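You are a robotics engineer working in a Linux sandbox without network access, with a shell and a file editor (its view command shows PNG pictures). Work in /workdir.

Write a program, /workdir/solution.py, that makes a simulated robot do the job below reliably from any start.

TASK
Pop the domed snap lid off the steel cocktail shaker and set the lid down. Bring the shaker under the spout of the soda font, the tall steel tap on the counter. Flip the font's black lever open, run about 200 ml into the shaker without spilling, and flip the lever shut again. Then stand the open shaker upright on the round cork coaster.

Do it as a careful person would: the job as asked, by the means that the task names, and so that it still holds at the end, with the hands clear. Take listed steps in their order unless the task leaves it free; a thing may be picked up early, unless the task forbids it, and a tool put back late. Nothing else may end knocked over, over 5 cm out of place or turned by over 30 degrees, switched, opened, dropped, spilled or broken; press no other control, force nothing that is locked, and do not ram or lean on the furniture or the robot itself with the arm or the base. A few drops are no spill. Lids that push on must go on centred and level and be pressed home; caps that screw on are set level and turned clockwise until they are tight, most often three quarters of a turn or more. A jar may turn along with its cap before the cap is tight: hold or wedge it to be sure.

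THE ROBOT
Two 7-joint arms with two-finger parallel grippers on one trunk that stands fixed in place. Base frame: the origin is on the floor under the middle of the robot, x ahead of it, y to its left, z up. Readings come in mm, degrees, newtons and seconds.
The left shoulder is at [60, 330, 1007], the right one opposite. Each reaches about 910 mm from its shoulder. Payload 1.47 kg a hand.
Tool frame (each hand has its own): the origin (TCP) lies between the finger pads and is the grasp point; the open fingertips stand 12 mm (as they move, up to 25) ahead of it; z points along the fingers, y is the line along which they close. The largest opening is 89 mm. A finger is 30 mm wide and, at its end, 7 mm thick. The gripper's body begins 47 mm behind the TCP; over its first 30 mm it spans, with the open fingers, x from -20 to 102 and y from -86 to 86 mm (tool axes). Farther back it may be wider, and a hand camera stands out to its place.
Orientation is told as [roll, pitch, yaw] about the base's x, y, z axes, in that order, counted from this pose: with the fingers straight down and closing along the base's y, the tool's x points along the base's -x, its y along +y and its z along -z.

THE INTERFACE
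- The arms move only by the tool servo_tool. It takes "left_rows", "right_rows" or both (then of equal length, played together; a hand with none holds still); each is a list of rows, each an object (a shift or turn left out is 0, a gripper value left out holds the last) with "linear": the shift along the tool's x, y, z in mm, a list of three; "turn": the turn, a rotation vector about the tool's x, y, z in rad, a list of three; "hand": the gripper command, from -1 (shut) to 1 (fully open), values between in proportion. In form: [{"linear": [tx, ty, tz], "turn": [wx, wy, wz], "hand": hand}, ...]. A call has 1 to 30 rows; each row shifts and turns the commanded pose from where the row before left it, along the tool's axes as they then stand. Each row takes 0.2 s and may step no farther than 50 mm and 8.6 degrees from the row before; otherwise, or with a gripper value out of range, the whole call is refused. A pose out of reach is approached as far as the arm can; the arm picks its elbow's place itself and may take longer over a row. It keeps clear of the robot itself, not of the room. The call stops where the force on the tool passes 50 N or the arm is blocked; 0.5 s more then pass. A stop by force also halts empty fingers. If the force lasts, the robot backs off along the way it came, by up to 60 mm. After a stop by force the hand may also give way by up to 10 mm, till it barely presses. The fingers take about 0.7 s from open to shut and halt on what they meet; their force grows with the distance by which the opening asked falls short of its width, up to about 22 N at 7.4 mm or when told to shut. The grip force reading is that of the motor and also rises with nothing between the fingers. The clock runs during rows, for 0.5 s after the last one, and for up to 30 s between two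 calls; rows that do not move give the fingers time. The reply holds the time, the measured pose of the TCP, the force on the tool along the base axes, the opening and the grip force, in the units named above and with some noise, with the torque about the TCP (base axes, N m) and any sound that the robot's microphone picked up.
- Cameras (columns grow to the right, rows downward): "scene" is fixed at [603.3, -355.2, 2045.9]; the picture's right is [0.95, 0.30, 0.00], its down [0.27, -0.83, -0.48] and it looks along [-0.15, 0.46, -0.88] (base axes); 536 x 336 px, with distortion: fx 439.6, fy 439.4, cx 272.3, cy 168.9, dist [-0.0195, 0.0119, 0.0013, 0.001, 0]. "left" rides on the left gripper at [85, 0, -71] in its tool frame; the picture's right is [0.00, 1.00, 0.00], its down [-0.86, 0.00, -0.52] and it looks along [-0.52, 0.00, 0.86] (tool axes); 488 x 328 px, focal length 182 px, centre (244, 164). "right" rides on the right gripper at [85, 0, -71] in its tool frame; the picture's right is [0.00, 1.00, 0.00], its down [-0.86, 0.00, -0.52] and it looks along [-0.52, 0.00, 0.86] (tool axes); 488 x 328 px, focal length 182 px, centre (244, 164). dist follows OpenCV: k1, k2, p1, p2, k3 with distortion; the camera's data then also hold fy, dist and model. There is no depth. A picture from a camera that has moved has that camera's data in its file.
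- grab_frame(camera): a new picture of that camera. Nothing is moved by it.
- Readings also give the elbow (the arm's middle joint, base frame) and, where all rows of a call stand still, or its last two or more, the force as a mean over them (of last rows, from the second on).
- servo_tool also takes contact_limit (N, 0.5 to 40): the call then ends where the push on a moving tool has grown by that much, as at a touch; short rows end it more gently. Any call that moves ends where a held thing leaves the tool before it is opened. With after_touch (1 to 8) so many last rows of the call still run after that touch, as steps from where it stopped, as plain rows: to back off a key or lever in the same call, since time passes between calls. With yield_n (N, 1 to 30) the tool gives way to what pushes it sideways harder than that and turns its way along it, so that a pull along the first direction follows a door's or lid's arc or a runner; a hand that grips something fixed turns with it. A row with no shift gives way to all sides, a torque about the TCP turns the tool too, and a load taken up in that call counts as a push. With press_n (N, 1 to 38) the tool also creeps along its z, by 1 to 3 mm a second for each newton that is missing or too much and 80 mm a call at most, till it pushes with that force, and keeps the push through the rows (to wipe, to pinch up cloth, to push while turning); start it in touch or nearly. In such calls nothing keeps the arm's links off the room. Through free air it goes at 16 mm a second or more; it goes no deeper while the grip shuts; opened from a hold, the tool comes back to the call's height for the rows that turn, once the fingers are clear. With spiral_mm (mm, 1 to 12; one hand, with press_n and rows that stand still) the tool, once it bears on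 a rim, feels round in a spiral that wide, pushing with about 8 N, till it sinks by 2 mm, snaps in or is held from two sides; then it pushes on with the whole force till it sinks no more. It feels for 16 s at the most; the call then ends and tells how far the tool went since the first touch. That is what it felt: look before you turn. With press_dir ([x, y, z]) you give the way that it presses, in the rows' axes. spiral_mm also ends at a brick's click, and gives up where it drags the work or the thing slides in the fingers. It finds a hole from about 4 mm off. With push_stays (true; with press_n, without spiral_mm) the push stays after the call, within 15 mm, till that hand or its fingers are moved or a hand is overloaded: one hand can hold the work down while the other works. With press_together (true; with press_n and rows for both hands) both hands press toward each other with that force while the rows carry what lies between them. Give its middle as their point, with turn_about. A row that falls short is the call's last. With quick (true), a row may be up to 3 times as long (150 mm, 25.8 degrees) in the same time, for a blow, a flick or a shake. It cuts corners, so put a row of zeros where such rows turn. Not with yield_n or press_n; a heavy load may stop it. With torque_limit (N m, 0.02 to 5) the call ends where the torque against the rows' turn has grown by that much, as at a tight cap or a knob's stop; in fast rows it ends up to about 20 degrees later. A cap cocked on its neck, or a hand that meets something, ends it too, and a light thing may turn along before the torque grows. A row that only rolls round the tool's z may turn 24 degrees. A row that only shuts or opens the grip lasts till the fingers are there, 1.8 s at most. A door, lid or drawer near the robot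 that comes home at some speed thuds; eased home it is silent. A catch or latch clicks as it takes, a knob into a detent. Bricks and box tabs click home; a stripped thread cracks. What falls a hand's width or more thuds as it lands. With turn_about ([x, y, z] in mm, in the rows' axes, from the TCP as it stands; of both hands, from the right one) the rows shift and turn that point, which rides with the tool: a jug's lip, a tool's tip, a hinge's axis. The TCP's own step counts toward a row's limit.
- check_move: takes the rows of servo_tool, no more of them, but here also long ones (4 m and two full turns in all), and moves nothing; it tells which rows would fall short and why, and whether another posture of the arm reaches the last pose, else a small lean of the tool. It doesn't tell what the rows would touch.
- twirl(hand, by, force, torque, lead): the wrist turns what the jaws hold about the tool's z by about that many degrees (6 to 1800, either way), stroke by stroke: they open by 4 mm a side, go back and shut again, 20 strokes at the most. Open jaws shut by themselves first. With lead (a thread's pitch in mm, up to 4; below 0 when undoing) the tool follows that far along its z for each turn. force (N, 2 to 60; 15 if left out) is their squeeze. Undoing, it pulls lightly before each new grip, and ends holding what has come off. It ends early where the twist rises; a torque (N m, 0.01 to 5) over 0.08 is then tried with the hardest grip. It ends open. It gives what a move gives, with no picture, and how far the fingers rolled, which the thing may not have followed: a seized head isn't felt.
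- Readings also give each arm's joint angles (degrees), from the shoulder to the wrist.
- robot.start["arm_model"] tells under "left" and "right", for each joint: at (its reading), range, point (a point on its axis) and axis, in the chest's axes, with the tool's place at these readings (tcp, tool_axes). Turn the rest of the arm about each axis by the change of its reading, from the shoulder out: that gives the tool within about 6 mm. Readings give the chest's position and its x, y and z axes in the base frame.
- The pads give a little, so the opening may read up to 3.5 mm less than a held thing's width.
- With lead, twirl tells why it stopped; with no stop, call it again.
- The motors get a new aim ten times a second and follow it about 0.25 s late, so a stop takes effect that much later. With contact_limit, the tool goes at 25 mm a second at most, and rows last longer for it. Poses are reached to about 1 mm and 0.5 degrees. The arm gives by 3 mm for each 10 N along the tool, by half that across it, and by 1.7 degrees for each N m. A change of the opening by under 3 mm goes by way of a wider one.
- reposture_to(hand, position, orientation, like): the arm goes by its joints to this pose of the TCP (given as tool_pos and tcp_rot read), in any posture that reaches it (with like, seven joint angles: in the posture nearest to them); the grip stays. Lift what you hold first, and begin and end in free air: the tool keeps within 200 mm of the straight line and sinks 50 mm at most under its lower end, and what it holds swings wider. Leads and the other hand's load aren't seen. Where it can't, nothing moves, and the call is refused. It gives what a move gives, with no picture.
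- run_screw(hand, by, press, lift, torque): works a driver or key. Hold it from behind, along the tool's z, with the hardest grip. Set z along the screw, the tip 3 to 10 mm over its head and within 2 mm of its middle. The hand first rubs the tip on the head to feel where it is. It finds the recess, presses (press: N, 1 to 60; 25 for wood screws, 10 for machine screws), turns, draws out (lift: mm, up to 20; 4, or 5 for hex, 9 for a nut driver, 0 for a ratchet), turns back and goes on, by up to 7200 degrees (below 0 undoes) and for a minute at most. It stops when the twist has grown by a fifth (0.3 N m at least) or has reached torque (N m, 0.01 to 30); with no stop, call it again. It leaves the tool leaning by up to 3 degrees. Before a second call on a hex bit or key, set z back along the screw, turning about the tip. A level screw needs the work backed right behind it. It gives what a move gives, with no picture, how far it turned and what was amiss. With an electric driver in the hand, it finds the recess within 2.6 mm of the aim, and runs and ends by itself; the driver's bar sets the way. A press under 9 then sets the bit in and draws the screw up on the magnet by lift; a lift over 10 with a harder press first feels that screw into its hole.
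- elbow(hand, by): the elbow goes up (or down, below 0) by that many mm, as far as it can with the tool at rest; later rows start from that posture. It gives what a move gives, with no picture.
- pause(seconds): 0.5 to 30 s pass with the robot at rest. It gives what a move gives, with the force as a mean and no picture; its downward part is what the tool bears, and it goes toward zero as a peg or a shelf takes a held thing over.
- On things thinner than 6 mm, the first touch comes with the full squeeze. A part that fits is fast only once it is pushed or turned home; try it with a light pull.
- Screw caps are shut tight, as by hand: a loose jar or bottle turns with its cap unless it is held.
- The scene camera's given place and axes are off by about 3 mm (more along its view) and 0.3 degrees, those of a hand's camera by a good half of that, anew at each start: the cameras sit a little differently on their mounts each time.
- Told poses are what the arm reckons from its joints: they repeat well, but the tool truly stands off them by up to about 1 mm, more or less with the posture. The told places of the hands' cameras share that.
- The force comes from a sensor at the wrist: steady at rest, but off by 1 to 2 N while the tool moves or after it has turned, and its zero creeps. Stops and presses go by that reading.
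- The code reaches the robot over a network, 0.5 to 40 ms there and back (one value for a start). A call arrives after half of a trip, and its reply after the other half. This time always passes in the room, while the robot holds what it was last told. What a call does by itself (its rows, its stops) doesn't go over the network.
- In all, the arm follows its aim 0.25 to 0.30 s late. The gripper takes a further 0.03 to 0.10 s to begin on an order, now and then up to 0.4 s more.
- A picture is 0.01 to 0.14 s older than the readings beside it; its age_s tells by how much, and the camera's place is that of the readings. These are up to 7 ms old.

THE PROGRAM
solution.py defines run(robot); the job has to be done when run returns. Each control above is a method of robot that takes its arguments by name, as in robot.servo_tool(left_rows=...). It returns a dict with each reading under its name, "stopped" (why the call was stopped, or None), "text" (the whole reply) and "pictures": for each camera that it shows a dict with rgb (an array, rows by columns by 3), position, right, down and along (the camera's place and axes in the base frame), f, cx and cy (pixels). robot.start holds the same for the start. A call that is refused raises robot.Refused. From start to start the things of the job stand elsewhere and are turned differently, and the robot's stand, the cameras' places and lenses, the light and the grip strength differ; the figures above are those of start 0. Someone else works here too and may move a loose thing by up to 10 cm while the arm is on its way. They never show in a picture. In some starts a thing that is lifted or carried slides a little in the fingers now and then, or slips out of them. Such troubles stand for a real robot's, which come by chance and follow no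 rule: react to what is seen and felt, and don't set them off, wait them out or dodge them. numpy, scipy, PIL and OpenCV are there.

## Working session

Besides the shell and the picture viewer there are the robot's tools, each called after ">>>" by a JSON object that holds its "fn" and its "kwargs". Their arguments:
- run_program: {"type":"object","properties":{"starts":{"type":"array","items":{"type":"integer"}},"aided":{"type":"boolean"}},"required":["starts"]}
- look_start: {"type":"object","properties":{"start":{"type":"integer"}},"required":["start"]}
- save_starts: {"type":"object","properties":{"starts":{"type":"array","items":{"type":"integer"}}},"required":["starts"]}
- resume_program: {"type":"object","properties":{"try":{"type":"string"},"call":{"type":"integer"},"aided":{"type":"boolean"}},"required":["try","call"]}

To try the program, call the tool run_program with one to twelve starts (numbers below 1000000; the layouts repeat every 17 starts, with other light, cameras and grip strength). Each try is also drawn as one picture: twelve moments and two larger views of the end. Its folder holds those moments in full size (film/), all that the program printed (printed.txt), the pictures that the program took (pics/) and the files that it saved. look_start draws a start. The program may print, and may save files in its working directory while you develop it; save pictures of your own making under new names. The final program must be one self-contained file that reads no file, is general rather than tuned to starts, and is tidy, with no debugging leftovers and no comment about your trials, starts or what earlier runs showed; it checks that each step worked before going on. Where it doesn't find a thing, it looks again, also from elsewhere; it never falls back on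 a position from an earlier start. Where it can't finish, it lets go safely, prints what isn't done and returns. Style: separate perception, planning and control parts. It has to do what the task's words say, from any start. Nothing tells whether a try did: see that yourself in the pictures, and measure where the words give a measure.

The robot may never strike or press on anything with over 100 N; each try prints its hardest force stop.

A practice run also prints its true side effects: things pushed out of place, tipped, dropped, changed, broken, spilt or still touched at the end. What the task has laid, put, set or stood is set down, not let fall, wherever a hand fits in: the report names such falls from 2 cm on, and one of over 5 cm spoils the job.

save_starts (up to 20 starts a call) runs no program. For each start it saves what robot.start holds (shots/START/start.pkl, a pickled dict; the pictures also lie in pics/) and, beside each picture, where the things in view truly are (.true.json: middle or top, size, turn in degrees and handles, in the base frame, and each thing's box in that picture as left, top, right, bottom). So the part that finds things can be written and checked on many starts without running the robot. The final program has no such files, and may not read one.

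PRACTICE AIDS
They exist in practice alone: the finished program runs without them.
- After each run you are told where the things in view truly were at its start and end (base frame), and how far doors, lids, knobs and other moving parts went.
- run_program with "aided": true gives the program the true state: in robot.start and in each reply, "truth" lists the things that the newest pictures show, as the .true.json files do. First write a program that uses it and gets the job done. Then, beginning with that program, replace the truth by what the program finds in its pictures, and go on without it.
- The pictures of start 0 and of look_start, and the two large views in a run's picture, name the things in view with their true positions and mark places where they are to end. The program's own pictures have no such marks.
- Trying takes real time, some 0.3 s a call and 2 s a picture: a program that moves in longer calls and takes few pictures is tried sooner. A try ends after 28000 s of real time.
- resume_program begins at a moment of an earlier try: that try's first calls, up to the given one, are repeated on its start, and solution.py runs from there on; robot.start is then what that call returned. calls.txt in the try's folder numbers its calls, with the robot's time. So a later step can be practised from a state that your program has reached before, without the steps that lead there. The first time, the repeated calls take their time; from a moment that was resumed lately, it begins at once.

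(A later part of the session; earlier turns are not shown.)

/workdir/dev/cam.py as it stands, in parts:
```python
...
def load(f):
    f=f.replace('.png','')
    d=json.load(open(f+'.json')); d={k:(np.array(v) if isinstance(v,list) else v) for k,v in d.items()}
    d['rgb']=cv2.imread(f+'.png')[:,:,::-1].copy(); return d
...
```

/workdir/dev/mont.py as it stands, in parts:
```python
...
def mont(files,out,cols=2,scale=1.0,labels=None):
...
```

```bash
cd /workdir; cat dev/lib.py; cat dev/e6.py; cat dev/cam.py; cat dev/mont.py
```

```text
import numpy as np, cv2, pickle
from scipy.spatial.transform import Rotation as Rot
R0=np.diag([-1.,1,-1])
def rpy2R(rpy): return Rot.from_euler('xyz',rpy,degrees=True).as_matrix()@R0
def R2rpy(R): return Rot.from_matrix(R@R0.T).as_euler('xyz',degrees=True)
def unit(v): v=np.asarray(v,float); return v/np.linalg.norm(v)
def frame(z,xhint):
    z=unit(z); x=np.asarray(xhint,float); x=unit(x-z*(x@z)); return np.column_stack([x,np.cross(z,x),z])
class Bot:
    def __init__(s,robot): s.r=robot; s.last=robot.start; s.n=0; s.cmd={h:s.pose(h) for h in ('left','right')}
    def pose(s,h): return np.array(s.last[h+'_tool_pos']),rpy2R(s.last[h+'_tcp_rot'])
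    def upd(s,o):
        if 'left_tool_pos' in o or 'right_tool_pos' in o: s.last={**s.last,**o}
        return o
    def rows(s,h,p,R=None,step=45,ang=8,hand=None,frm=None):
        p0,Ra=frm or s.cmd[h]; R=Ra if R is None else R; p=np.asarray(p,float)
        rv=Rot.from_matrix(Ra.T@R).as_rotvec()
        n=int(max(1,np.ceil(np.linalg.norm(p-p0)/step),np.ceil(np.degrees(np.linalg.norm(rv))/ang)))
        out=[];Rc=Ra
        for i in range(n):
            r={'linear':(Rc.T@(p-p0)/n).tolist(),'turn':(rv/n).tolist()}
            if hand is not None: r['hand']=hand
            out.append(r); Rc=Rc@Rot.from_rotvec(rv/n).as_matrix()
        return out
    def move(s,h,p,R=None,step=45,ang=8,hand=None,**kw):
        if np.linalg.norm(s.cmd[h][0]-s.pose(h)[0])>1.8 and 'contact_limit' not in kw: s.cmd[h]=s.pose(h)
        rows=s.rows(h,p,R,step,ang,hand)+[{}]
        for i in range(0,len(rows),30):
            o=s.upd(s.r.servo_tool(**{h+'_rows':rows[i:i+30]},**kw))
            if o['stopped']: print('STOPPED',o['stopped']); break
        s.cmd[h]=(np.array(p,float),s.cmd[h][1] if R is None else R)
        if o['stopped'] or 'out of reach' in o['text']: s.cmd[h]=s.pose(h); print(extra(o))
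        s.show(h,p); return o
    def repost(s,h,p,R,like=None):
        kw={} if like is None else {'like':list(map(float,like))}
        o=s.upd(s.r.reposture_to(hand=h,position=list(map(float,p)),orientation=R2rpy(R).tolist(),**kw)); s.cmd[h]=(np.array(p,float),R); s.show(h,p); return o
    def grip(s,h,v,n=1):
        o=s.upd(s.r.servo_tool(**{h+'_rows':[{'hand':v}]*n})); s.show(h); return o
    def show(s,h,p=None):
        L=s.last; print('t',L['time'],h,'pos',L[h+'_tool_pos'],'rot',L[h+'_tcp_rot'],'F',L[h+'_contact_force'],'T',L[h+'_torque'],'w',L[h+'_width'],L[h+'_gripper_force'],'q',L[h+'_joint angles'],'' if p is None else 'err %.1f'%np.linalg.norm(np.array(L[h+'_tool_pos'])-p))
    def snap(s,c):
        o=s.r.grab_frame(camera=c); s.o=o; return o['pictures'][c]
class Kin:
    def __init__(s,start,h):
        m=start['arm_model'][h]; c=np.array(start['chest position'])
        s.at=np.radians(m['at']); s.ax=np.array([unit(a) for a in m['axis']]); s.pt=np.array(m['point'])+c
        s.lo,s.hi=np.radians(np.array(m['range']).T); s.p=np.array(m['tcp'])+c; s.R=np.array(m['tool_axes']).T
        u,_,v=np.linalg.svd(s.R); s.R=u@v
    def fk(s,q):
        Rs=Rot.from_rotvec(s.ax*(q-s.at)[:,None]).as_matrix()
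        R=np.eye(3);t=np.zeros(3);A=[];P=[]
        for i in range(7):
            A.append(R@s.ax[i]);P.append(R@s.pt[i]+t)
            t=t+R@(s.pt[i]-Rs[i]@s.pt[i]);R=R@Rs[i]
        return R@s.p+t,R@s.R,np.array(A),np.array(P)
    def ik(s,p,R,q,it=60,margin=0.05):
        q=np.array(q,float)
        for _ in range(it):
            a,B,A,P=s.fk(q)
            e=np.r_[p-a,200*Rot.from_matrix(R@B.T).as_rotvec()]
            if np.linalg.norm(e)<0.3: break
            J=np.vstack([np.cross(A,a-P).T,200*A.T])
            d=J.T@np.linalg.solve(J@J.T+100*np.eye(6),e)
            d*=min(1,0.4/np.abs(d).max())
            q=np.clip(q+d,s.lo+margin,s.hi-margin)
        return q,np.linalg.norm(e)
def side(yaw,pitch=0,up=True):
    y,p=np.radians([yaw,pitch]); return frame([np.cos(y)*np.cos(p),np.sin(y)*np.cos(p),-np.sin(p)],[0,0,1 if up else -1])
import warnings; warnings.simplefilter('ignore')
def goq(b,h,p,R,seed):
    k=Kin(b.r.start,h); q,e=k.ik(np.array(p,float),R,np.radians(seed)); print('plan',np.degrees(q).round(),e)
    return b.repost(h,p,R,np.degrees(q))
def weigh(b,s=1.0,tag=''):
    o=b.upd(b.r.pause(seconds=s)); print('  W',tag,o['time'],o.get('left_mean force'),o['left_torque'],o.get('right_mean force'),[l for l in o['text'].split('\n') if 'sound' in l or 'hear' in l or 'micro' in l]); return o
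def extra(o):
    known=('time','left_','right_','chest')
    return [l for l in o['text'].split('\n') if not l.startswith(known)]
def arc(piv,r,a): a=np.radians(a); return np.array(piv)+r*np.array([-np.sin(a),0,np.cos(a)])
def ikp(k,p,R,pref,W=np.array([.5,1,.5,1,1,1,.3])):
    pref=np.radians(pref); q=pref.copy(); p=np.array(p,float); Wi=1/W**2
    for it in range(80):
        a,B,A,P=k.fk(q)
        e=np.r_[p-a,200*Rot.from_matrix(R@B.T).as_rotvec()]
        J=np.vstack([np.cross(A,a-P).T,200*A.T])
        n=(pref-q)*(0.3 if it<60 else 0)
        d=n+Wi*(J.T@np.linalg.solve((J*Wi)@J.T+50*np.eye(6),e-J@n))
        d*=min(1,0.3/np.abs(d).max())
        q=np.clip(q+d,k.lo+.05,k.hi-.05)
    return q,np.linalg.norm(e)
def gop(b,h,p,R,pref):
    q,e=ikp(Kin(b.r.start,h),p,R,pref); print('plan',np.degrees(q).round(),round(e,1))
    return b.repost(h,p,R,np.degrees(q))
def follow(k,q,p,R,n=12):
    p0,Ra=k.fk(q)[:2]; rv=Rot.from_matrix(Ra.T@R).as_rotvec()
    for i in range(1,n+1): q,e=k.ik(p0+(p-p0)*i/n,Ra@Rot.from_rotvec(rv*i/n).as_matrix(),q,margin=0)
    return q
def run(robot):
    b=Bot(robot); T={}; log=[]
    def note(o):
        for t in o.get('truth',[]): T[t['name']]=t
    note(robot.start)
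    def snap(c,tag):
        p=b.snap(c); note(b.o); log.append(dict(tag=tag,cam=c,pic={**p,'rgb':cv2.imencode('.png',p['rgb'])[1]},truth=b.o['truth'],state={k:v for k,v in b.last.items() if k not in('pictures','text','truth')}))
        print('  SNAP',tag,c,[(t['name'],t['centre'],t.get('tilt')) for t in b.o['truth'] if t['name'] in('cocktail shaker','coaster','shaker lid')])
    mv=b.move; prev={}
    def move(h,*a,**k):
        o=mv(h,*a,**k); note(o)
        for n in('cocktail shaker','coaster','shaker lid'):
            p,R=b.pose('left' if n[0:4]=='cock' else 'right'); t=T[n]; c=np.array(t['centre']); rel=R.T@(c-p)
            if n in prev and np.linalg.norm(c-prev[n][0])>3 and np.linalg.norm(rel-prev[n][1])>2.5: print('EVENT',o['time'],h,n,prev[n][0],c,'rel',prev[n][1].round(),rel.round(),'tilt',t.get('tilt'),o['stopped'],[l for l in extra(o) if 'heard' in l])
            prev[n]=(c,rel)
        if o['stopped'] and 'left the tool' in o['stopped']:
            print('EVENT LOST',h,o['time'],b.pose(h)[0]); weigh(b,1); snap('left','lost'); snap('right','lost'); snap('scene','lost'); print('EVENT',T['cocktail shaker'],T['shaker lid'])
            if h=='left': raise SystemExit
        return o
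    b.move=move
    def xy(n): return np.array([*T[n]['centre'][:2],900.])
    def radial(h,p): return np.degrees(np.arctan2(p[1]-(330 if h=='left' else -330),p[0]-60))
    Z=np.array([0,0,1.])
    try:
        F=xy('coaster')+[380,10,0]; S=xy('cocktail shaker')
        V=(F+S)/2+[-90,-70,330]; 
        gop(b,'right',V,side(radial('right',V),50),[45,5,-10,95,0,45,10]); snap('right','survey')
        Rl=side(-90,5)
        k=Kin(robot.start,'left'); q,_=ikp(k,S+75*Z,Rl,[75,28,-90,145,95,110,-145]); q=follow(k,q,S+75*Z-110*Rl[:,2],Rl); q=follow(k,q,S+[0,130,260],Rl); print('plan',np.degrees(q).round())
        b.repost('left',S+[0,130,260],Rl,np.degrees(q)); snap('left','high')
        R=side(radial('right',S),55)
        b.move('right',S+300*Z-30*R[:,2],R); snap('right','over'); S=xy('cocktail shaker')
        for k in range(3):
            b.move('left',S+75*Z-110*Rl[:,2],Rl); snap('left','pre'); snap('right','pre')
            if np.linalg.norm(xy('cocktail shaker')-S)<3: break
            print('MOVED',S,xy('cocktail shaker')); S=xy('cocktail shaker'); b.move('left',b.cmd['left'][0]+100*Z)
        b.move('left',S+75*Z-2*Rl[:,2],step=5,contact_limit=3); snap('left','in')
        b.grip('left',-1); snap('left','held'); snap('right','held'); S=xy('cocktail shaker')
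        K=S+209.5*Z-5*unit(R[:,2]*[1,1,0])
        b.move('right',K+35*Z,R,hand=0.3); snap('right','knob')
        b.move('right',K,R,step=10); b.grip('right',-1)
        o=b.move('right',K+28*Z,R,step=4); print(extra(o)); snap('left','popped')
        L=F+[-128,-85,0]; d=unit(L-S); R2=side(radial('right',L),55); Kl=K-S-140*Z
        o=b.move('right',K+28*Z+130*d,R,step=25); print(extra(o))
        o=b.move('right',S+Kl+25*Z+130*d,R,step=25); print(extra(o))
        o=b.move('right',L+Kl+25*Z,R2,step=25); print(extra(o)); snap('right','lidheld')
        o=b.move('right',L+Kl-15*Z,R2,step=3,contact_limit=2)
        b.grip('right',0.6); b.move('right',L+Kl+120*Z-40*R2[:,2],R2,step=30,hand=1); snap('right','liddown')
        Rf=side(radial('right',F)+10,25); b.move('right',F+[-40,0,270]-150*Rf[:,2],Rf); snap('right','font1')
        pd=20 if np.linalg.norm(F[:2]-[60,-330])<760 else 10
        piv=F+[55,0,268]; Rr=side(radial('right',F)*0.8,pd); p0=piv+92*Z-5*Rr[:,2]
        b.move('right',p0-110*Rr[:,2],Rr); snap('right','font2'); snap('left','open')
        weigh(b,1,'on counter')
        o=b.move('left',b.cmd['left'][0]+26*Z,step=8); print(extra(o)); weigh(b,1,'lifted')
        Rt=side(radial('left',F)-20,5)
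        o=b.move('left',F+101*Z-130*unit(Rt[:,2]*[1,1,0]),Rt,step=20); print(extra(o)); snap('left','carry')
        o=b.move('left',F+101*Z-2*Rt[:,2],Rt,step=15); print(extra(o)); snap('left','under'); snap('right','under')
        b.move('right',p0,Rr,step=20); b.grip('right',-1)
        def at(a):
            Q=Rot.from_rotvec([0,-np.radians(a),0]).as_matrix(); return piv+Q@(p0-piv),Q@Rr
        def flip(a0,a1,n):
            rows=[];frm=at(a0)
            for a in np.linspace(a0,a1,n+1)[1:]:
                p,R=at(a); rows+=b.rows('right',p,R,frm=frm,ang=8.5); frm=(p,R)
            o=b.upd(robot.servo_tool(right_rows=rows)); b.cmd['right']=frm; b.show('right',frm[0]); print(extra(o)); return o
        w0=weigh(b,15,'tare')['left_mean force'][2]
        t0=flip(0,39,5)['time']; snap('left','stream')
        weigh(b,5.4-1.55-0.55); t1=flip(39,-1.5,5)['time']
        b.grip('right',0); 
        w1=weigh(b,15,'full')['left_mean force'][2]; print('RESULT ml',(w0-w1)/9.81*1000,t1-t0); snap('left','dry')
        b.move('right',p0-110*Rr[:,2],Rr,hand=1); snap('right','shut')
        C=xy('coaster'); Rc=side(radial('right',C),55)
        b.move('right',C+290*Z-50*Rc[:,2],Rc); snap('right','coaster'); C=xy('coaster')
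        Rp=side(-85,5)
        o=b.move('left',F+101*Z-150*unit(Rt[:,2]*[1,1,0]),Rt,step=15); print(extra(o))
        o=b.move('left',C+101*Z+[0,110,0],Rp,step=15); print(extra(o)); snap('right','near'); C=xy('coaster')
        o=b.move('left',C+101*Z-2*Rp[:,2],Rp,step=15); print(extra(o)); snap('right','above');snap('left','above')
        o=b.move('left',C+70*Z-2*Rp[:,2],Rp,step=2,contact_limit=3)
        b.grip('left',1); snap('left','released'); b.move('left',b.cmd['left'][0]-110*Rp[:,2],step=20); snap('left','end'); snap('right','end'); snap('scene','end')
    except SystemExit: pass
    finally:
        pickle.dump(log,open('log.pkl','wb'))
import json,cv2,numpy as np
def load(f):
    f=f.replace('.png','')
    d=json.load(open(f+'.json')); d={k:(np.array(v) if isinstance(v,list) else v) for k,v in d.items()}
    d['rgb']=cv2.imread(f+'.png')[:,:,::-1].copy(); return d
def proj(c,P):
    P=np.asarray(P,float)-c['position']; z=P@c['along']; x=P@c['right']/z; y=P@c['down']/z
    if 'dist' in c:
        k1,k2,p1,p2,k3=c['dist']; r=x*x+y*y; g=1+r*(k1+r*(k2+r*k3))
        x,y=x*g+2*p1*x*y+p2*(r+2*x*x),y*g+p1*(r+2*y*y)+2*p2*x*y
    return np.stack([c['cx']+c['f']*x,c['cy']+c.get('fy',c['f'])*y],-1)
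def rect(c,o,u,v,ur,vr,s,off=0.5):
    U,V=np.meshgrid(np.arange(ur[0],ur[1],1/s),np.arange(vr[1],vr[0],-1/s))
    P=np.array(o,float)+U[...,None]*np.array(u,float)+V[...,None]*np.array(v,float)
    q=(proj(c,P)-off).astype(np.float32)
    return cv2.remap(c['rgb'][:,:,::-1],q[...,0],q[...,1],cv2.INTER_CUBIC)
def grid(im,ur,vr,s,step=10,lab=20):
    im=im.copy(); ov=im.copy()
    for u in range(int(np.ceil(ur[0]/step))*step,int(ur[1]),step):
        x=int((u-ur[0])*s); cv2.line(ov,(x,0),(x,im.shape[0]),(0,255,0),1)
        if u%lab==0: cv2.putText(im,str(u),(x+1,im.shape[0]-4),0,0.35,(0,255,255));cv2.putText(ov,str(u),(x+1,im.shape[0]-4),0,0.35,(0,255,255))
    for v in range(int(np.ceil(vr[0]/step))*step,int(vr[1]),step):
        y=int((vr[1]-v)*s); cv2.line(ov,(0,y),(im.shape[1],y),(0,255,0),1)
        if v%lab==0: cv2.putText(im,str(v),(1,y-1),0,0.35,(0,255,255));cv2.putText(ov,str(v),(1,y-1),0,0.35,(0,255,255))
    return cv2.addWeighted(im,0.8,ov,0.2,0)
import cv2,numpy as np,sys
def mont(files,out,cols=2,scale=1.0,labels=None):
    ims=[]
    for i,f in enumerate(files):
        im=cv2.imread(f) if isinstance(f,str) else f.copy()
        if scale!=1: im=cv2.resize(im,None,fx=scale,fy=scale,interpolation=cv2.INTER_CUBIC)
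        t=labels[i] if labels else (f[-28:] if isinstance(f,str) else str(i))
        cv2.putText(im,t,(4,14),0,0.45,(0,255,255),1)
        ims.append(im)
    h=max(i.shape[0] for i in ims);w=max(i.shape[1] for i in ims)
    rows=(len(ims)+cols-1)//cols
    M=np.zeros((rows*h,cols*w,3),np.uint8)
    for i,im in enumerate(ims):
        r,c=divmod(i,cols);M[r*h:r*h+im.shape[0],c*w:c*w+im.shape[1]]=im
    cv2.imwrite(out,M)
if __name__=='__main__':
    mont(sys.argv[4:],sys.argv[1],int(sys.argv[2]),float(sys.argv[3]))
```

```bash
cd /workdir; for s in 5 8 10 13; do echo == $s; grep -v "SNAP" runs/010_start$s/printed.txt | cut -c1-230 | sed -n '14,48p'; done | cut -c1-200 | head -150
```

```text
== 5
t 25.7 right pos [438.0, -34.8, 1137.3] rot [-0.1, 34.9, -126.8] F [-0.4, -5.9, -0.5] T [0.81, 0.03, 0.27] w 36.0 27.7 q [45.4, -24.2, -9.4, 126.0, 8.8, 44.8, -22.0] err 0.3
["right joints allow a turn about the tool's z of: [220.0, -200.0]"]
t 27.7 right pos [437.5, -35.1, 994.0] rot [-0.1, 34.9, -126.8] F [-0.5, -6.1, -0.4] T [0.83, 0.01, 0.26] w 36.0 27.3 q [49.3, -18.3, -12.5, 144.5, 16.9, 20.6, -31.1] err 0.6
["right joints allow a turn about the tool's z of: [230.0, -200.0]"]
t 30.3 right pos [578.6, -209.1, 994.5] rot [-0.1, 34.9, -166.7] F [0.2, -6.5, -0.1] T [0.9, 0.13, 0.5] w 36.0 27.5 q [21.7, -7.9, -8.7, 136.0, -2.5, 17.0, 1.5] err 0.4
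["right joints allow a turn about the tool's z of: [180.0, -220.0]"]
STOPPED stopped in row 11 (right hand): the force on the tool changed by as much as was asked; the commanded pose now lies on the row's line, as far along as the tool got
["right joints allow a turn about the tool's z of: [180.0, -220.0]", "stopped in row 11 (right hand): the force on the tool changed by as much as was asked; the commanded pose now lies on the row's li
t 33.1 right pos [579.8, -208.4, 970.2] rot [-0.2, 35.0, -166.7] F [0.3, 0.0, 0.2] T [0.05, -0.04, 0.0] w 36.0 27.8 q [21.8, -5.3, -8.8, 137.8, -1.6, 12.5, 0.9] err 15.7
t 34.2 right pos [579.8, -208.3, 970.2] rot [-0.2, 35.0, -166.7] F [0.0, -0.1, -0.1] T [0.02, -0.01, 0.02] w 70.7 0.1 q [21.8, -5.3, -8.8, 137.8, -1.6, 12.5, 0.9] 
t 36.2 right pos [556.2, -214.0, 1122.6] rot [-0.2, 35.0, -166.7] F [0.3, 0.1, -0.1] T [0.0, 0.03, 0.0] w 88.7 0.0 q [20.6, -19.0, -6.7, 124.8, -3.4, 39.0, 2.2] err 0.7
t 38.0 right pos [548.9, -183.5, 1233.4] rot [0.1, 65.1, -152.2] F [-0.1, 0.8, -0.4] T [-0.05, -0.03, -0.12] w 88.7 0.0 q [37.3, -30.6, -18.4, 134.0, 9.5, 11.0, -20.4] err 1.0
t 39.4 right pos [659.8, -145.7, 1299.1] rot [1.0, 69.9, -164.5] F [0.1, 0.7, -0.2] T [-0.05, -0.01, -0.11] w 88.7 0.1 q [13.5, -6.6, 2.9, 107.7, -10.5, 9.1, 11.0] err 1.2
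  W on counter 41.0 [-0.5, -0.31, -0.14] [-0.04, 0.04, 0.05] [0.03, 0.74, -0.35] []
t 43.1 left pos [360.0, 72.5, 1001.6] rot [-3.3, 85.0, 86.8] F [-0.3, -0.3, -2.2] T [-0.04, 0.0, 0.03] w 80.1 27.5 q [112.7, 37.1, -114.6, 156.6, 103.8, 115.8, -138.7] err 0.7
EVENT 43.1 left cocktail shaker [359.  70. 975.] [360.  69. 980.] rel [-0.  1.  2.] [-21.   0.   5.] tilt 1 None []
["left joints allow a turn about the tool's z of: [70.0, -310.0]"]
  W lifted 44.6 [-0.11, -0.28, -2.29] [-0.05, 0.0, 0.02] [-0.08, 0.79, -0.37] []
t 48.4 left pos [634.4, -13.5, 1000.5] rot [1.3, 84.9, 126.4] F [0.1, 0.9, -2.3] T [0.05, -0.03, 0.02] w 78.9 25.2 q [86.4, 43.9, -73.5, 120.9, 148.3, 71.2, -122.7] err 0.8
EVENT 48.4 left cocktail shaker [360.  69. 980.] [636. -16. 985.] rel [-21.   0.   5.] [-15.   0.   4.] tilt 1 None []
["left joints allow a turn about the tool's z of: [90.0, -320.0]"]
t 51.0 left pos [708.5, -118.1, 1000.6] rot [2.5, 85.0, 127.7] F [-0.3, 0.8, -2.5] T [-0.03, -0.04, -0.01] w 78.9 25.3 q [74.2, 57.9, -63.8, 91.1, 154.0, 57.7, -113.3] err 0.7
["left joints allow a turn about the tool's z of: [90.0, -360.0]"]
t 53.0 right pos [759.9, -120.6, 1261.8] rot [1.0, 69.9, -164.5] F [0.0, 0.8, -0.4] T [-0.05, -0.04, -0.12] w 88.7 0.1 q [13.5, 14.0, 2.7, 89.0, -13.9, 7.3, 13.4] err 0.8
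t 54.8 right pos [759.8, -122.2, 1261.9] rot [1.3, 70.0, -164.4] F [1.2, -1.5, -0.2] T [-0.02, -0.09, -0.29] w 22.8 28.1 q [13.5, 13.9, 2.4, 89.2, -14.1, 7.2, 13.5] 
  W tare 70.3 [-0.15, 0.11, -2.08] [0.01, 0.01, -0.02] [-0.09, -2.11, -0.19] []
t 72.0 right pos [701.4, -122.5, 1238.2] rot [154.0, 70.0, -13.5] F [0.9, -2.0, -0.5] T [0.02, -0.06, -0.16] w 22.8 28.1 q [70.7, 42.2, -72.7, 111.3, 4.4, -56.8, 29.3] err 1.7
["right joints allow a turn about the tool's z of: [190.0, -60.0]"]
  W  75.9 [-0.28, 0.27, -3.2] [-0.01, 0.0, 0.02] [0.57, -1.14, -0.42] []
t 77.7 right pos [758.4, -122.5, 1264.0] rot [-0.4, 69.1, -166.1] F [-11.8, -5.3, -0.7] T [-0.15, -0.14, -0.24] w 22.8 28.8 q [6.1, 14.0, 10.9, 88.1, -18.7, 9.5, 16.9] err 5.2
["right joints allow a turn about the tool's z of: [210.0, -220.0]"]
t 79.5 right pos [758.4, -122.3, 1263.9] rot [-0.6, 69.1, -166.3] F [0.2, 0.7, -0.1] T [-0.05, 0.02, -0.09] w 44.9 0.1 q [6.2, 13.9, 10.7, 88.2, -18.7, 9.4, 17.1] 
  W full 95.0 [-0.27, 0.09, -4.02] [-0.04, -0.03, 0.02] [0.08, 0.79, -0.32] []
RESULT ml 197.75739041794083 5.700000000000003
t 96.4 right pos [663.9, -145.1, 1298.4] rot [-0.6, 69.5, -166.2] F [0.2, 0.7, -0.4] T [-0.04, -0.03, -0.08] w 88.7 0.1 q [3.9, -5.9, 12.3, 106.7, -6.7, 9.7, 8.5] err 4.1
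== 8
STOPPED stopped in row 7 (right hand): the held thing left the tool; the commanded pose is now the measured one
["right joints allow a turn about the tool's z of: [200.0, -160.0]", 'stopped in row 7 (right hand): the held thing left the tool; the commanded pose is now the measured one']
t 25.6 right pos [438.6, 64.1, 1137.4] rot [0.1, 35.1, -121.0] F [-0.1, -0.7, 0.2] T [0.1, -0.08, -0.06] w 0.0 19.3 q [45.1, -11.1, -1.5, 114.8, 12.4, 42.9, -22.0] err 0.7
EVENT 25.6 right shaker lid [ 360.  170. 1096.] [399.  92. 932.] rel [-20.  -0.  37.] [-115.  -49.  170.] tilt 125 stopped in row 7 (right hand): the held thing left the tool; the commanded pose is no
EVENT LOST right 25.6 [ 438.6   64.1 1137.4]
  W  27.1 [-0.06, 0.09, -0.16] [-0.05, 0.0, 0.04] [-0.07, -0.31, 0.29] []
EVENT {'name': 'cocktail shaker', 'centre': [360.0, 170.0, 975.0], 'size': [88.0, 86.0, 150.0], 'yaw': -90.0, 'tilt': 0, 'foot_top_z': [900.0, 1050.0]} {'name': 'shaker lid', 'centre': [399.0, 92.0, 9
["right joints allow a turn about the tool's z of: [200.0, -160.0]", 'stopped in row 7 (right hand): the held thing left the tool; the commanded pose is now the measured one']
t 29.1 right pos [438.7, 64.7, 994.4] rot [0.0, 35.1, -121.0] F [-0.3, -0.4, 0.4] T [0.05, -0.09, -0.08] w 0.0 18.9 q [47.1, -4.7, -1.4, 131.7, 22.3, 20.1, -32.1] err 0.4
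["right joints allow a turn about the tool's z of: [210.0, -140.0]"]
t 31.6 right pos [579.8, -109.6, 993.9] rot [-0.2, 34.9, -156.7] F [0.2, -0.3, 0.2] T [0.05, -0.02, -0.04] w 0.0 19.2 q [29.8, -1.9, -6.8, 129.6, 0.8, 17.4, -1.2] err 0.8
["right joints allow a turn about the tool's z of: [170.0, -170.0]"]
t 35.2 right pos [579.3, -108.5, 954.5] rot [-0.2, 34.8, -156.6] F [0.1, -0.1, -0.1] T [0.01, 0.0, 0.01] w 0.0 18.9 q [29.7, 1.9, -6.5, 132.5, 2.5, 10.8, -2.5] err 0.8
t 36.5 right pos [579.3, -108.5, 954.7] rot [-0.2, 34.8, -156.6] F [0.1, 0.0, 0.1] T [0.0, 0.02, 0.0] w 71.3 0.2 q [29.7, 1.9, -6.5, 132.5, 2.5, 10.8, -2.5] 
t 38.4 right pos [558.0, -118.0, 1122.8] rot [-0.2, 34.9, -156.6] F [-0.3, 0.0, 0.0] T [0.0, -0.04, -0.01] w 88.8 0.0 q [28.5, -12.7, -5.2, 119.0, -1.3, 38.7, 0.4] err 0.7
t 40.1 right pos [559.7, -98.4, 1233.8] rot [-0.5, 64.9, -145.0] F [-0.9, 0.0, -0.1] T [0.01, -0.06, -0.08] w 88.8 0.0 q [47.6, -22.2, -20.1, 127.1, 16.5, 10.0, -25.6] err 0.8
t 41.5 right pos [664.7, -57.6, 1298.8] rot [-0.4, 70.1, -160.1] F [-0.5, -0.2, 0.3] T [-0.01, 0.03, -0.02] w 88.8 0.1 q [25.6, 0.4, -2.2, 99.9, -17.2, 10.1, 18.2] err 1.1
  W on counter 43.0 [0.34, -0.21, -0.03] [-0.03, 0.01, -0.03] [-0.26, -0.31, 0.02] []
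t 44.5 left pos [360.0, 172.7, 1001.5] rot [1.4, 85.0, 91.4] F [-0.1, 0.2, -2.0] T [-0.01, 0.01, 0.01] w 76.9 24.1 q [90.0, 30.1, -113.2, 151.6, 82.2, 122.9, -148.6] err 0.8
["left joints allow a turn about the tool's z of: [20.0, -320.0]"]
  W lifted 46.0 [-0.04, 0.29, -1.9] [-0.01, 0.02, -0.01] [0.13, 0.31, 0.69] []
t 49.8 left pos [622.8, 77.9, 1000.0] rot [2.5, 84.7, 134.1] F [-0.5, 0.8, -2.0] T [0.0, 0.03, -0.01] w 78.4 24.3 q [88.6, 37.7, -80.8, 131.9, 145.2, 73.3, -126.9] err 1.5
EVENT 49.8 left cocktail shaker [ 360.  170. 1002.] [621.  78. 989.] rel [1. 0. 3.] [-11.   1.  -0.] tilt 3 None []
EVENT 49.8 left shaker lid [399.  92. 932.] [466.  58. 932.] rel [-412. -232.  -61.] [-395. -177.  -13.] tilt 126 None []
["left joints allow a turn about the tool's z of: [90.0, -320.0]"]
t 52.3 left pos [708.7, -17.5, 1000.5] rot [-2.0, 85.0, 129.9] F [-0.1, 1.7, -1.3] T [0.07, 0.02, -0.04] w 80.8 25.1 q [75.7, 51.0, -67.1, 105.7, 153.3, 61.8, -118.7] err 1.2
EVENT 52.3 left cocktail shaker [621.  78. 989.] [702. -14. 984.] rel [-11.   1.  -0.] [-17.   3.  -6.] tilt 29 None []
["left joints allow a turn about the tool's z of: [90.0, -330.0]"]
t 54.2 right pos [761.0, -20.9, 1261.5] rot [-0.1, 69.9, -159.8] F [0.1, -0.5, 0.3] T [0.01, 0.06, 0.05] w 88.8 0.1 q [24.1, 21.8, -1.0, 78.1, -13.9, 10.5, 15.0] err 0.9
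t 55.6 right pos [761.1, -21.6, 1261.7] rot [-0.1, 69.9, -159.8] F [0.6, -1.8, 0.4] T [0.05, 0.1, 0.06] w 22.8 25.3 q [24.0, 21.8, -1.0, 78.0, -13.9, 10.6, 15.0] 
  W tare 71.1 [-0.17, 1.03, -1.49] [0.02, 0.01, -0.03] [0.31, -2.26, 0.6] []
t 72.8 right pos [701.7, -21.7, 1239.3] rot [143.1, 68.8, -18.8] F [-2.6, -1.0, 2.3] T [0.07, 0.12, -0.25] w 22.8 24.7 q [71.4, 43.2, -65.1, 102.0, 7.3, -50.8, 20.7] err 1.5
["right joints allow a turn about the tool's z of: [360.0, -120.0]"]
  W  76.6 [-0.11, 0.16, -3.1] [-0.05, -0.04, 0.01] [-2.51, -1.05, 3.19] []
t 78.2 right pos [760.4, -21.7, 1263.9] rot [-0.9, 68.4, -160.0] F [-5.1, -3.4, 2.0] T [-0.11, -0.01, 0.0] w 22.8 25.1 q [18.7, 22.1, 5.9, 76.3, -16.2, 13.8, 15.2] err 3.4
== 10
t 25.5 right pos [538.5, 15.5, 1137.3] rot [0.1, 35.2, -131.5] F [0.1, -0.1, -0.4] T [-0.02, 0.0, 0.0] w 35.5 27.4 q [38.1, -2.8, -4.5, 106.2, 12.1, 43.0, -21.3] err 0.5
["right joints allow a turn about the tool's z of: [190.0, -150.0]"]
t 27.5 right pos [538.3, 15.0, 993.9] rot [0.1, 35.2, -131.4] F [0.0, -0.2, -0.5] T [-0.01, 0.01, 0.01] w 35.5 28.1 q [38.0, 3.1, -2.8, 122.9, 21.9, 21.0, -31.5] err 0.6
["right joints allow a turn about the tool's z of: [210.0, -140.0]"]
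t 30.1 right pos [679.7, -158.9, 994.6] rot [0.4, 34.9, -164.0] F [-0.1, -0.2, -0.4] T [0.02, 0.0, 0.01] w 35.5 27.7 q [35.4, 12.9, -20.7, 112.0, 10.5, 21.3, -7.9] err 1.0
EVENT 30.1 right shaker lid [542.  19. 954.] [ 684. -158.  951.] rel [-19.   0.  36.] [-21.   0.  38.] tilt 0 None []
["right joints allow a turn about the tool's z of: [210.0, -180.0]"]
STOPPED stopped in row 10 (right hand): the force on the tool changed by as much as was asked; the commanded pose now lies on the row's line, as far along as the tool got
["right joints allow a turn about the tool's z of: [220.0, -220.0]", "stopped in row 10 (right hand): the force on the tool changed by as much as was asked; the commanded pose now lies on the row's li
t 32.6 right pos [679.6, -158.7, 973.2] rot [0.3, 35.0, -164.0] F [0.2, -0.2, 0.8] T [0.11, 0.0, 0.04] w 35.5 28.2 q [34.3, 14.6, -19.3, 113.5, 12.6, 18.0, -9.6] err 18.7
t 33.8 right pos [679.0, -158.8, 973.4] rot [0.3, 35.0, -164.0] F [0.2, -0.3, 0.2] T [0.04, 0.04, 0.03] w 71.5 0.0 q [34.4, 14.4, -19.3, 113.8, 12.5, 17.9, -9.5] 
t 35.8 right pos [656.3, -165.6, 1122.1] rot [-0.3, 35.1, -164.4] F [0.2, -0.1, 0.0] T [0.01, 0.02, 0.01] w 88.8 0.1 q [36.2, 2.4, -21.3, 103.4, 2.2, 39.3, -1.8] err 0.7
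t 37.6 right pos [651.0, -137.0, 1233.5] rot [0.0, 65.0, -150.9] F [0.2, -0.1, 0.1] T [-0.01, 0.02, 0.03] w 88.8 0.1 q [44.2, -7.4, -24.0, 112.5, 34.2, 11.8, -40.1] err 0.9
t 39.1 right pos [755.9, -101.2, 1279.0] rot [-0.8, 80.1, -165.8] F [0.0, -0.3, 0.1] T [-0.01, 0.03, 0.05] w 88.8 0.0 q [46.6, 18.0, -27.4, 88.8, 41.4, -5.8, -32.1] err 1.6
  W on counter 40.7 [0.18, 0.26, 0.03] [0.05, -0.01, 0.01] [0.04, -0.26, 0.26] []
t 42.2 left pos [459.5, 122.5, 1001.4] rot [-0.4, 85.0, 89.6] F [-0.1, -0.1, -2.1] T [-0.02, 0.0, 0.01] w 76.8 27.9 q [69.5, 19.1, -79.6, 135.9, 91.6, 106.4, -141.2] err 0.7
["left joints allow a turn about the tool's z of: [30.0, -310.0]"]
  W lifted 43.8 [0.04, 0.06, -2.03] [0.01, 0.0, -0.01] [0.08, -0.23, 0.24] []
t 47.4 left pos [722.3, 27.9, 1001.5] rot [0.7, 84.7, 132.3] F [-1.9, 0.5, 0.5] T [0.0, 0.13, -0.06] w 80.8 27.2 q [65.8, 43.1, -59.5, 106.1, 145.7, 63.0, -123.8] err 1.5
EVENT 47.4 left cocktail shaker [ 460.  120. 1001.] [720.  27. 977.] rel [-0. -0.  3.] [-24.   2.   1.] tilt 5 None []
["left joints allow a turn about the tool's z of: [90.0, -320.0]"]
t 50.5 left pos [808.4, -62.6, 1019.2] rot [4.4, 82.0, 136.2] F [-5.7, 7.0, 20.1] T [1.3, 1.98, -0.31] w 80.3 27.7 q [54.4, 60.7, -54.9, 68.8, 143.3, 46.3, -105.2] err 19.0
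EVENT 50.5 left cocktail shaker [720.  27. 977.] [782. -48. 971.] rel [-24.   2.   1.] [-52.   9. -22.] tilt 65 None []
["left joints allow a turn about the tool's z of: [90.0, -320.0]"]
t 53.4 right pos [859.8, -73.0, 1260.8] rot [-0.9, 80.1, -165.7] F [0.0, -0.1, 0.2] T [-0.01, 0.02, 0.02] w 88.3 0.0 q [34.9, 46.5, -30.2, 50.3, 43.2, 8.2, -22.0] err 1.8
t 54.7 right pos [859.5, -71.6, 1260.7] rot [-0.3, 80.1, -165.1] F [0.1, 2.7, 0.1] T [-0.15, -0.02, -0.01] w 22.7 27.8 q [34.9, 46.5, -30.1, 50.2, 43.2, 8.1, -22.0] 
  W tare 70.3 [-4.32, 6.65, 19.75] [1.11, 1.72, -0.34] [0.07, 2.65, 0.16] []
t 72.1 right pos [801.7, -71.2, 1238.0] rot [160.8, 60.5, -5.0] F [-1.7, 3.5, 0.9] T [0.13, 0.07, -0.11] w 22.7 27.9 q [4.5, 56.2, 35.0, 65.5, -7.0, -54.9, -35.7] err 1.4
["right joints allow a turn about the tool's z of: [350.0, -340.0]"]
  W  76.0 [-4.29, 6.1, 19.37] [1.12, 1.83, -0.3] [-1.07, 3.21, 1.1] []
t 77.8 right pos [859.0, -71.7, 1263.0] rot [-3.3, 79.0, -167.8] F [-10.0, 1.1, -1.0] T [-0.03, -0.18, 0.08] w 22.7 28.4 q [37.3, 48.3, -37.5, 48.0, 51.3, 12.4, -24.1] err 4.2
["right joints allow a turn about the tool's z of: [200.0, -210.0]"]
t 79.8 right pos [858.9, -72.0, 1263.5] rot [-3.1, 79.1, -167.6] F [0.0, -0.3, -0.1] T [0.01, -0.02, 0.05] w 44.8 0.1 q [37.4, 48.0, -37.3, 48.4, 51.3, 12.2, -24.4] 
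  W full 95.3 [-4.5, 5.59, 19.12] [0.92, 1.78, -0.27] [-0.15, -0.27, 0.07] []
RESULT ml 64.22018348623843 5.700000000000003
== 13
["right joints allow a turn about the tool's z of: [220.0, -220.0]", 'heard: pop']
t 24.0 right pos [438.4, -35.2, 1137.4] rot [0.1, 35.0, -126.8] F [-0.1, 0.2, -0.9] T [-0.01, 0.0, 0.0] w 36.1 27.8 q [45.2, -24.2, -9.2, 126.1, 8.8, 44.5, -21.9] err 0.3
["right joints allow a turn about the tool's z of: [220.0, -200.0]"]
t 26.0 right pos [437.7, -35.5, 994.1] rot [0.0, 35.0, -126.8] F [0.1, -0.4, -0.7] T [0.04, 0.03, 0.04] w 36.1 28.2 q [49.1, -18.3, -12.4, 144.6, 16.8, 20.4, -31.0] err 1.1
["right joints allow a turn about the tool's z of: [230.0, -200.0]"]
t 28.5 right pos [578.5, -209.6, 994.0] rot [0.1, 35.1, -166.4] F [-0.5, -0.6, -0.7] T [0.05, -0.04, 0.06] w 36.1 27.8 q [21.6, -7.9, -8.7, 136.2, -2.6, 16.6, 1.4] err 0.9
["right joints allow a turn about the tool's z of: [180.0, -220.0]"]
STOPPED stopped in row 7 (right hand): the force on the tool changed by as much as was asked; the commanded pose now lies on the row's line, as far along as the tool got
["right joints allow a turn about the tool's z of: [180.0, -220.0]", "stopped in row 7 (right hand): the force on the tool changed by as much as was asked; the commanded pose now lies on the row's lin
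t 30.3 right pos [578.9, -209.7, 982.7] rot [0.1, 35.1, -166.4] F [0.5, 0.3, 0.6] T [-0.03, 0.04, -0.01] w 36.1 27.7 q [21.7, -6.8, -8.8, 137.1, -2.1, 14.5, 1.0] err 28.2
t 31.5 right pos [578.9, -209.7, 982.7] rot [0.1, 35.1, -166.4] F [0.4, 0.3, 0.0] T [-0.03, 0.04, -0.01] w 71.5 0.1 q [21.7, -6.8, -8.8, 137.1, -2.1, 14.5, 1.0] 
t 33.2 right pos [555.9, -214.4, 1121.8] rot [0.1, 35.1, -166.4] F [0.2, 0.2, 0.2] T [-0.02, 0.03, -0.01] w 88.9 0.1 q [20.7, -19.0, -6.7, 125.1, -3.6, 38.8, 2.1] err 0.9
t 35.0 right pos [549.5, -183.8, 1233.3] rot [0.1, 64.9, -152.1] F [0.4, 0.5, 0.1] T [-0.04, 0.04, -0.03] w 88.9 0.1 q [37.4, -30.5, -18.5, 133.8, 9.6, 11.3, -20.6] err 0.4
t 36.3 right pos [660.6, -146.4, 1299.1] rot [0.5, 69.7, -165.3] F [0.1, 0.2, -0.2] T [-0.01, -0.03, -0.02] w 88.4 0.0 q [13.7, -6.4, 2.6, 107.4, -11.3, 9.5, 12.0] err 0.5
  W on counter 37.8 [-0.05, -0.02, 0.79] [0.02, -0.03, -0.04] [0.43, 0.32, -0.28] []
t 39.4 left pos [360.2, 72.6, 1002.1] rot [-5.2, 85.1, 84.9] F [0.1, 0.1, -1.7] T [0.04, 0.02, -0.02] w 80.1 26.9 q [112.5, 37.3, -114.5, 156.6, 103.9, 116.0, -138.7] err 1.1
EVENT 39.4 left cocktail shaker [360.  69. 975.] [360.  69. 980.] rel [-1. -0.  3.] [-22.   0.   5.] tilt 1 None []
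["left joints allow a turn about the tool's z of: [70.0, -310.0]"]
  W lifted 40.9 [0.05, 0.02, -1.94] [-0.02, 0.01, -0.03] [0.28, 0.42, -0.35] []
t 44.6 left pos [634.8, -12.6, 1002.6] rot [-1.1, 85.1, 124.4] F [-0.4, 1.2, 0.7] T [0.12, -0.04, 0.08] w 80.7 28.1 q [86.7, 43.9, -73.9, 121.0, 148.6, 70.9, -122.8] err 2.1
EVENT 44.6 left cocktail shaker [360.  69. 980.] [634. -14. 976.] rel [-22.   0.   5.] [-26.   2.   3.] tilt 3 None []
["left joints allow a turn about the tool's z of: [90.0, -320.0]"]
t 47.2 left pos [708.6, -118.7, 1001.7] rot [1.0, 84.8, 126.3] F [-1.4, 2.2, 3.3] T [0.21, 0.16, -0.05] w 80.7 28.4 q [74.4, 57.8, -64.0, 90.9, 153.8, 57.2, -113.2] err 0.7
EVENT 47.2 left cocktail shaker [634. -14. 976.] [ 702. -110.  981.] rel [-26.   2.   3.] [-22.   0.  -9.] tilt 19 None []
["left joints allow a turn about the tool's z of: [90.0, -360.0]"]
t 49.1 right pos [760.0, -121.1, 1261.8] rot [-0.3, 70.0, -166.0] F [0.1, 0.8, -0.2] T [-0.04, -0.03, -0.1] w 88.4 0.0 q [13.8, 14.0, 2.2, 89.1, -14.2, 7.1, 14.3] err 0.5
t 50.5 right pos [759.4, -120.4, 1261.6] rot [-0.2, 70.0, -166.0] F [-0.8, 2.3, -0.2] T [0.03, 0.0, -0.16] w 22.4 28.0 q [13.9, 14.0, 2.1, 89.1, -14.3, 7.2, 14.4] 
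  W tare 66.0 [-1.07, 1.6, 3.11] [0.18, 0.13, 0.04] [-1.16, 3.03, -0.13] []
t 67.7 right pos [702.6, -120.2, 1239.0] rot [153.8, 69.9, -13.7] F [-1.5, 5.4, -0.1] T [0.09, -0.03, 0.01] w 22.9 27.7 q [69.4, 40.3, -69.8, 110.7, 5.0, -56.7, 26.1] err 1.4
["right joints allow a turn about the tool's z of: [190.0, -70.0]"]
  W  71.5 [-0.13, 0.44, 3.11] [0.02, -0.06, 0.04] [-0.79, 4.38, 0.64] []
t 73.2 right pos [758.5, -120.8, 1263.7] rot [-0.5, 68.8, -166.0] F [-13.3, 0.1, -1.6] T [-0.01, -0.29, -0.24] w 22.9 27.6 q [6.0, 14.2, 11.1, 87.8, -18.5, 9.9, 16.7] err 4.8
["right joints allow a turn about the tool's z of: [210.0, -220.0]"]
t 74.8 right pos [759.0, -120.6, 1263.0] rot [-0.5, 68.7, -166.0] F [0.2, 0.6, -0.2] T [-0.03, -0.01, -0.06] w 44.9 0.0 q [6.1, 14.2, 11.1, 87.8, -18.5, 10.0, 16.8] 
  W full 90.3 [-0.72, 0.78, 3.39] [0.04, 0.04, -0.01] [0.16, 0.51, -0.19] []
```

View /workdir/start0/pics/000_scene.png

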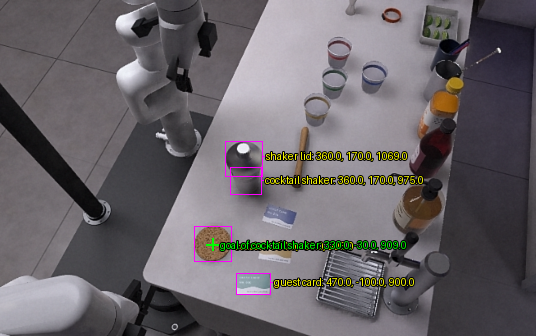

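```bash
cd /workdir; cat > dev/logs.py <<'E'
import pickle,cv2,numpy as np,glob
def loadlog(d):
    L=pickle.load(open(d+'/log.pkl','rb'))
    for e in L:
        e['pic']['rgb']=cv2.imdecode(e['pic']['rgb'],1)
    return L
def start(n): return pickle.load(open(f'/workdir/shots/{n%17}/start.pkl','rb'))
RUNS={int(d.split('start')[1]):d for d in glob.glob('/workdir/runs/009*')+glob.glob('/workdir/runs/010*')}
E
cat > dev/v1.py <<'E'
import sys; sys.path.insert(0,'dev')
from logs import *; from mont import mont
L=loadlog(RUNS[int(sys.argv[1])])
sel=[e for e in L if e['tag']+e['cam'][0] in sys.argv[2].split(',')]
mont([e['pic']['rgb'][:,:,::-1] for e in sel],'view/m.png',3,1.0,[e['tag']+' '+e['cam'] for e in sel])
print({k:v for k,v in L[0]['pic'].items() if k!='rgb'}); print(L[0]['truth'][:4])
E
python3 dev/v1.py 2 surveyr,highl,overr,prel,prer,heldl,heldr,knobr,liddownr,font1r,font2r,openl; python3 -c "
import pickle;s=pickle.load(open('shots/2/start.pkl','rb'));print(s.keys());print({k:v for k,v in s['pictures']['scene'].items() if k!='rgb'}); print(s['arm_model']['left'])"
```

```text
{'position': array([ 461.8,  -84.3, 1339.9]), 'right': array([ 0.5193, -0.8546,  0.0018]), 'down': array([-0.8448, -0.5136, -0.1508]), 'along': array([ 0.1298,  0.0767, -0.9885]), 'f': 181.6, 'cx': 244.0, 'cy': 164.0, 'age_s': 0.025}
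[{'name': 'cocktail shaker', 'centre': [360.0, 70.0, 975.0], 'size': [88.0, 86.0, 150.0], 'yaw': -90.0, 'tilt': 0, 'foot_top_z': [900.0, 1050.0]}, {'name': 'coaster', 'centre': [330.0, -130.0, 903.0], 'size': [100.0, 100.0, 6.0], 'yaw': -90.0, 'tilt': 0, 'foot_top_z': [900.0, 906.0]}, {'name': 'shaker lid', 'centre': [360.0, 70.0, 1069.0], 'size': [98.0, 98.0, 59.0], 'yaw': -90.0, 'tilt': 0, 'foot_top_z': [1040.0, 1099.0]}, {'name': 'soda font lever', 'centre': [765.0, -120.0, 1246.0], 'handles': [[765.0, -120.0, 1260.0]], 'moves': 'turns', 'axis': [0.0, -1.0, 0.0], 'pivot': [765.0, -120.0, 1168.0], 'now': 0.0, 'shut_open': [0.0, 40.0]}]
dict_keys(['stopped', 'text', 'time', 'left_tool_pos', 'left_tcp_rot', 'left_contact_force', 'left_torque', 'left_width', 'left_gripper_force', 'left_joint angles', 'left_elbow', 'right_tool_pos', 'right_tcp_rot', 'right_contact_force', 'right_torque', 'right_width', 'right_gripper_force', 'right_joint angles', 'right_elbow', 'chest position', 'chest axes', 'pictures', 'arm_model'])
{'position': array([ 352.9,  105. , 2150.5]), 'right': array([-0.8666, -0.499 ,  0.    ]), 'down': array([-0.4873,  0.8462, -0.2157]), 'along': array([ 0.1077, -0.1869, -0.9765]), 'f': 360.1, 'cx': 272.3, 'cy': 168.9, 'fy': 360.0, 'dist': array([-0.0195,  0.0119,  0.0013,  0.001 ,  0.    ]), 'model': 'radial', 'age_s': 0.094}
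{'at': [48.23, -36.53, -24.23, 99.71, -15.46, 113.58, -158.01], 'range': [[-175.0, 175.0], [-116.0, 118.0], [-175.0, 175.0], [-3.0, 181.0], [-175.0, 175.0], [-95.0, 178.0], [-175.0, 175.0]], 'point': [[60.0, 330.0, 0.0], [60.0, 330.0, 0.0], [-56.2, 460.1, 235.4], [-14.5, 445.7, 263.9], [256.6, 358.2, 469.2], [256.6, 358.2, 469.2], [327.0, 329.7, 372.2]], 'axis': [[0.0, 0.0, -1.0], [0.7458, 0.6661, 0.0], [0.3965, -0.444, -0.8035], [0.4605, 0.8534, -0.2443], [-0.8497, 0.3441, -0.3995], [0.3754, 0.9269, 0.0], [0.0005, -0.0002, 1.0]], 'slides': [False, False, False, False, False, False, False], 'tcp': [327.0, 329.7, 222.4], 'tool_axes': [[-1.0, 0.0009, 0.0005], [0.0009, 1.0, 0.0002], [-0.0005, 0.0002, -1.0]]}
```

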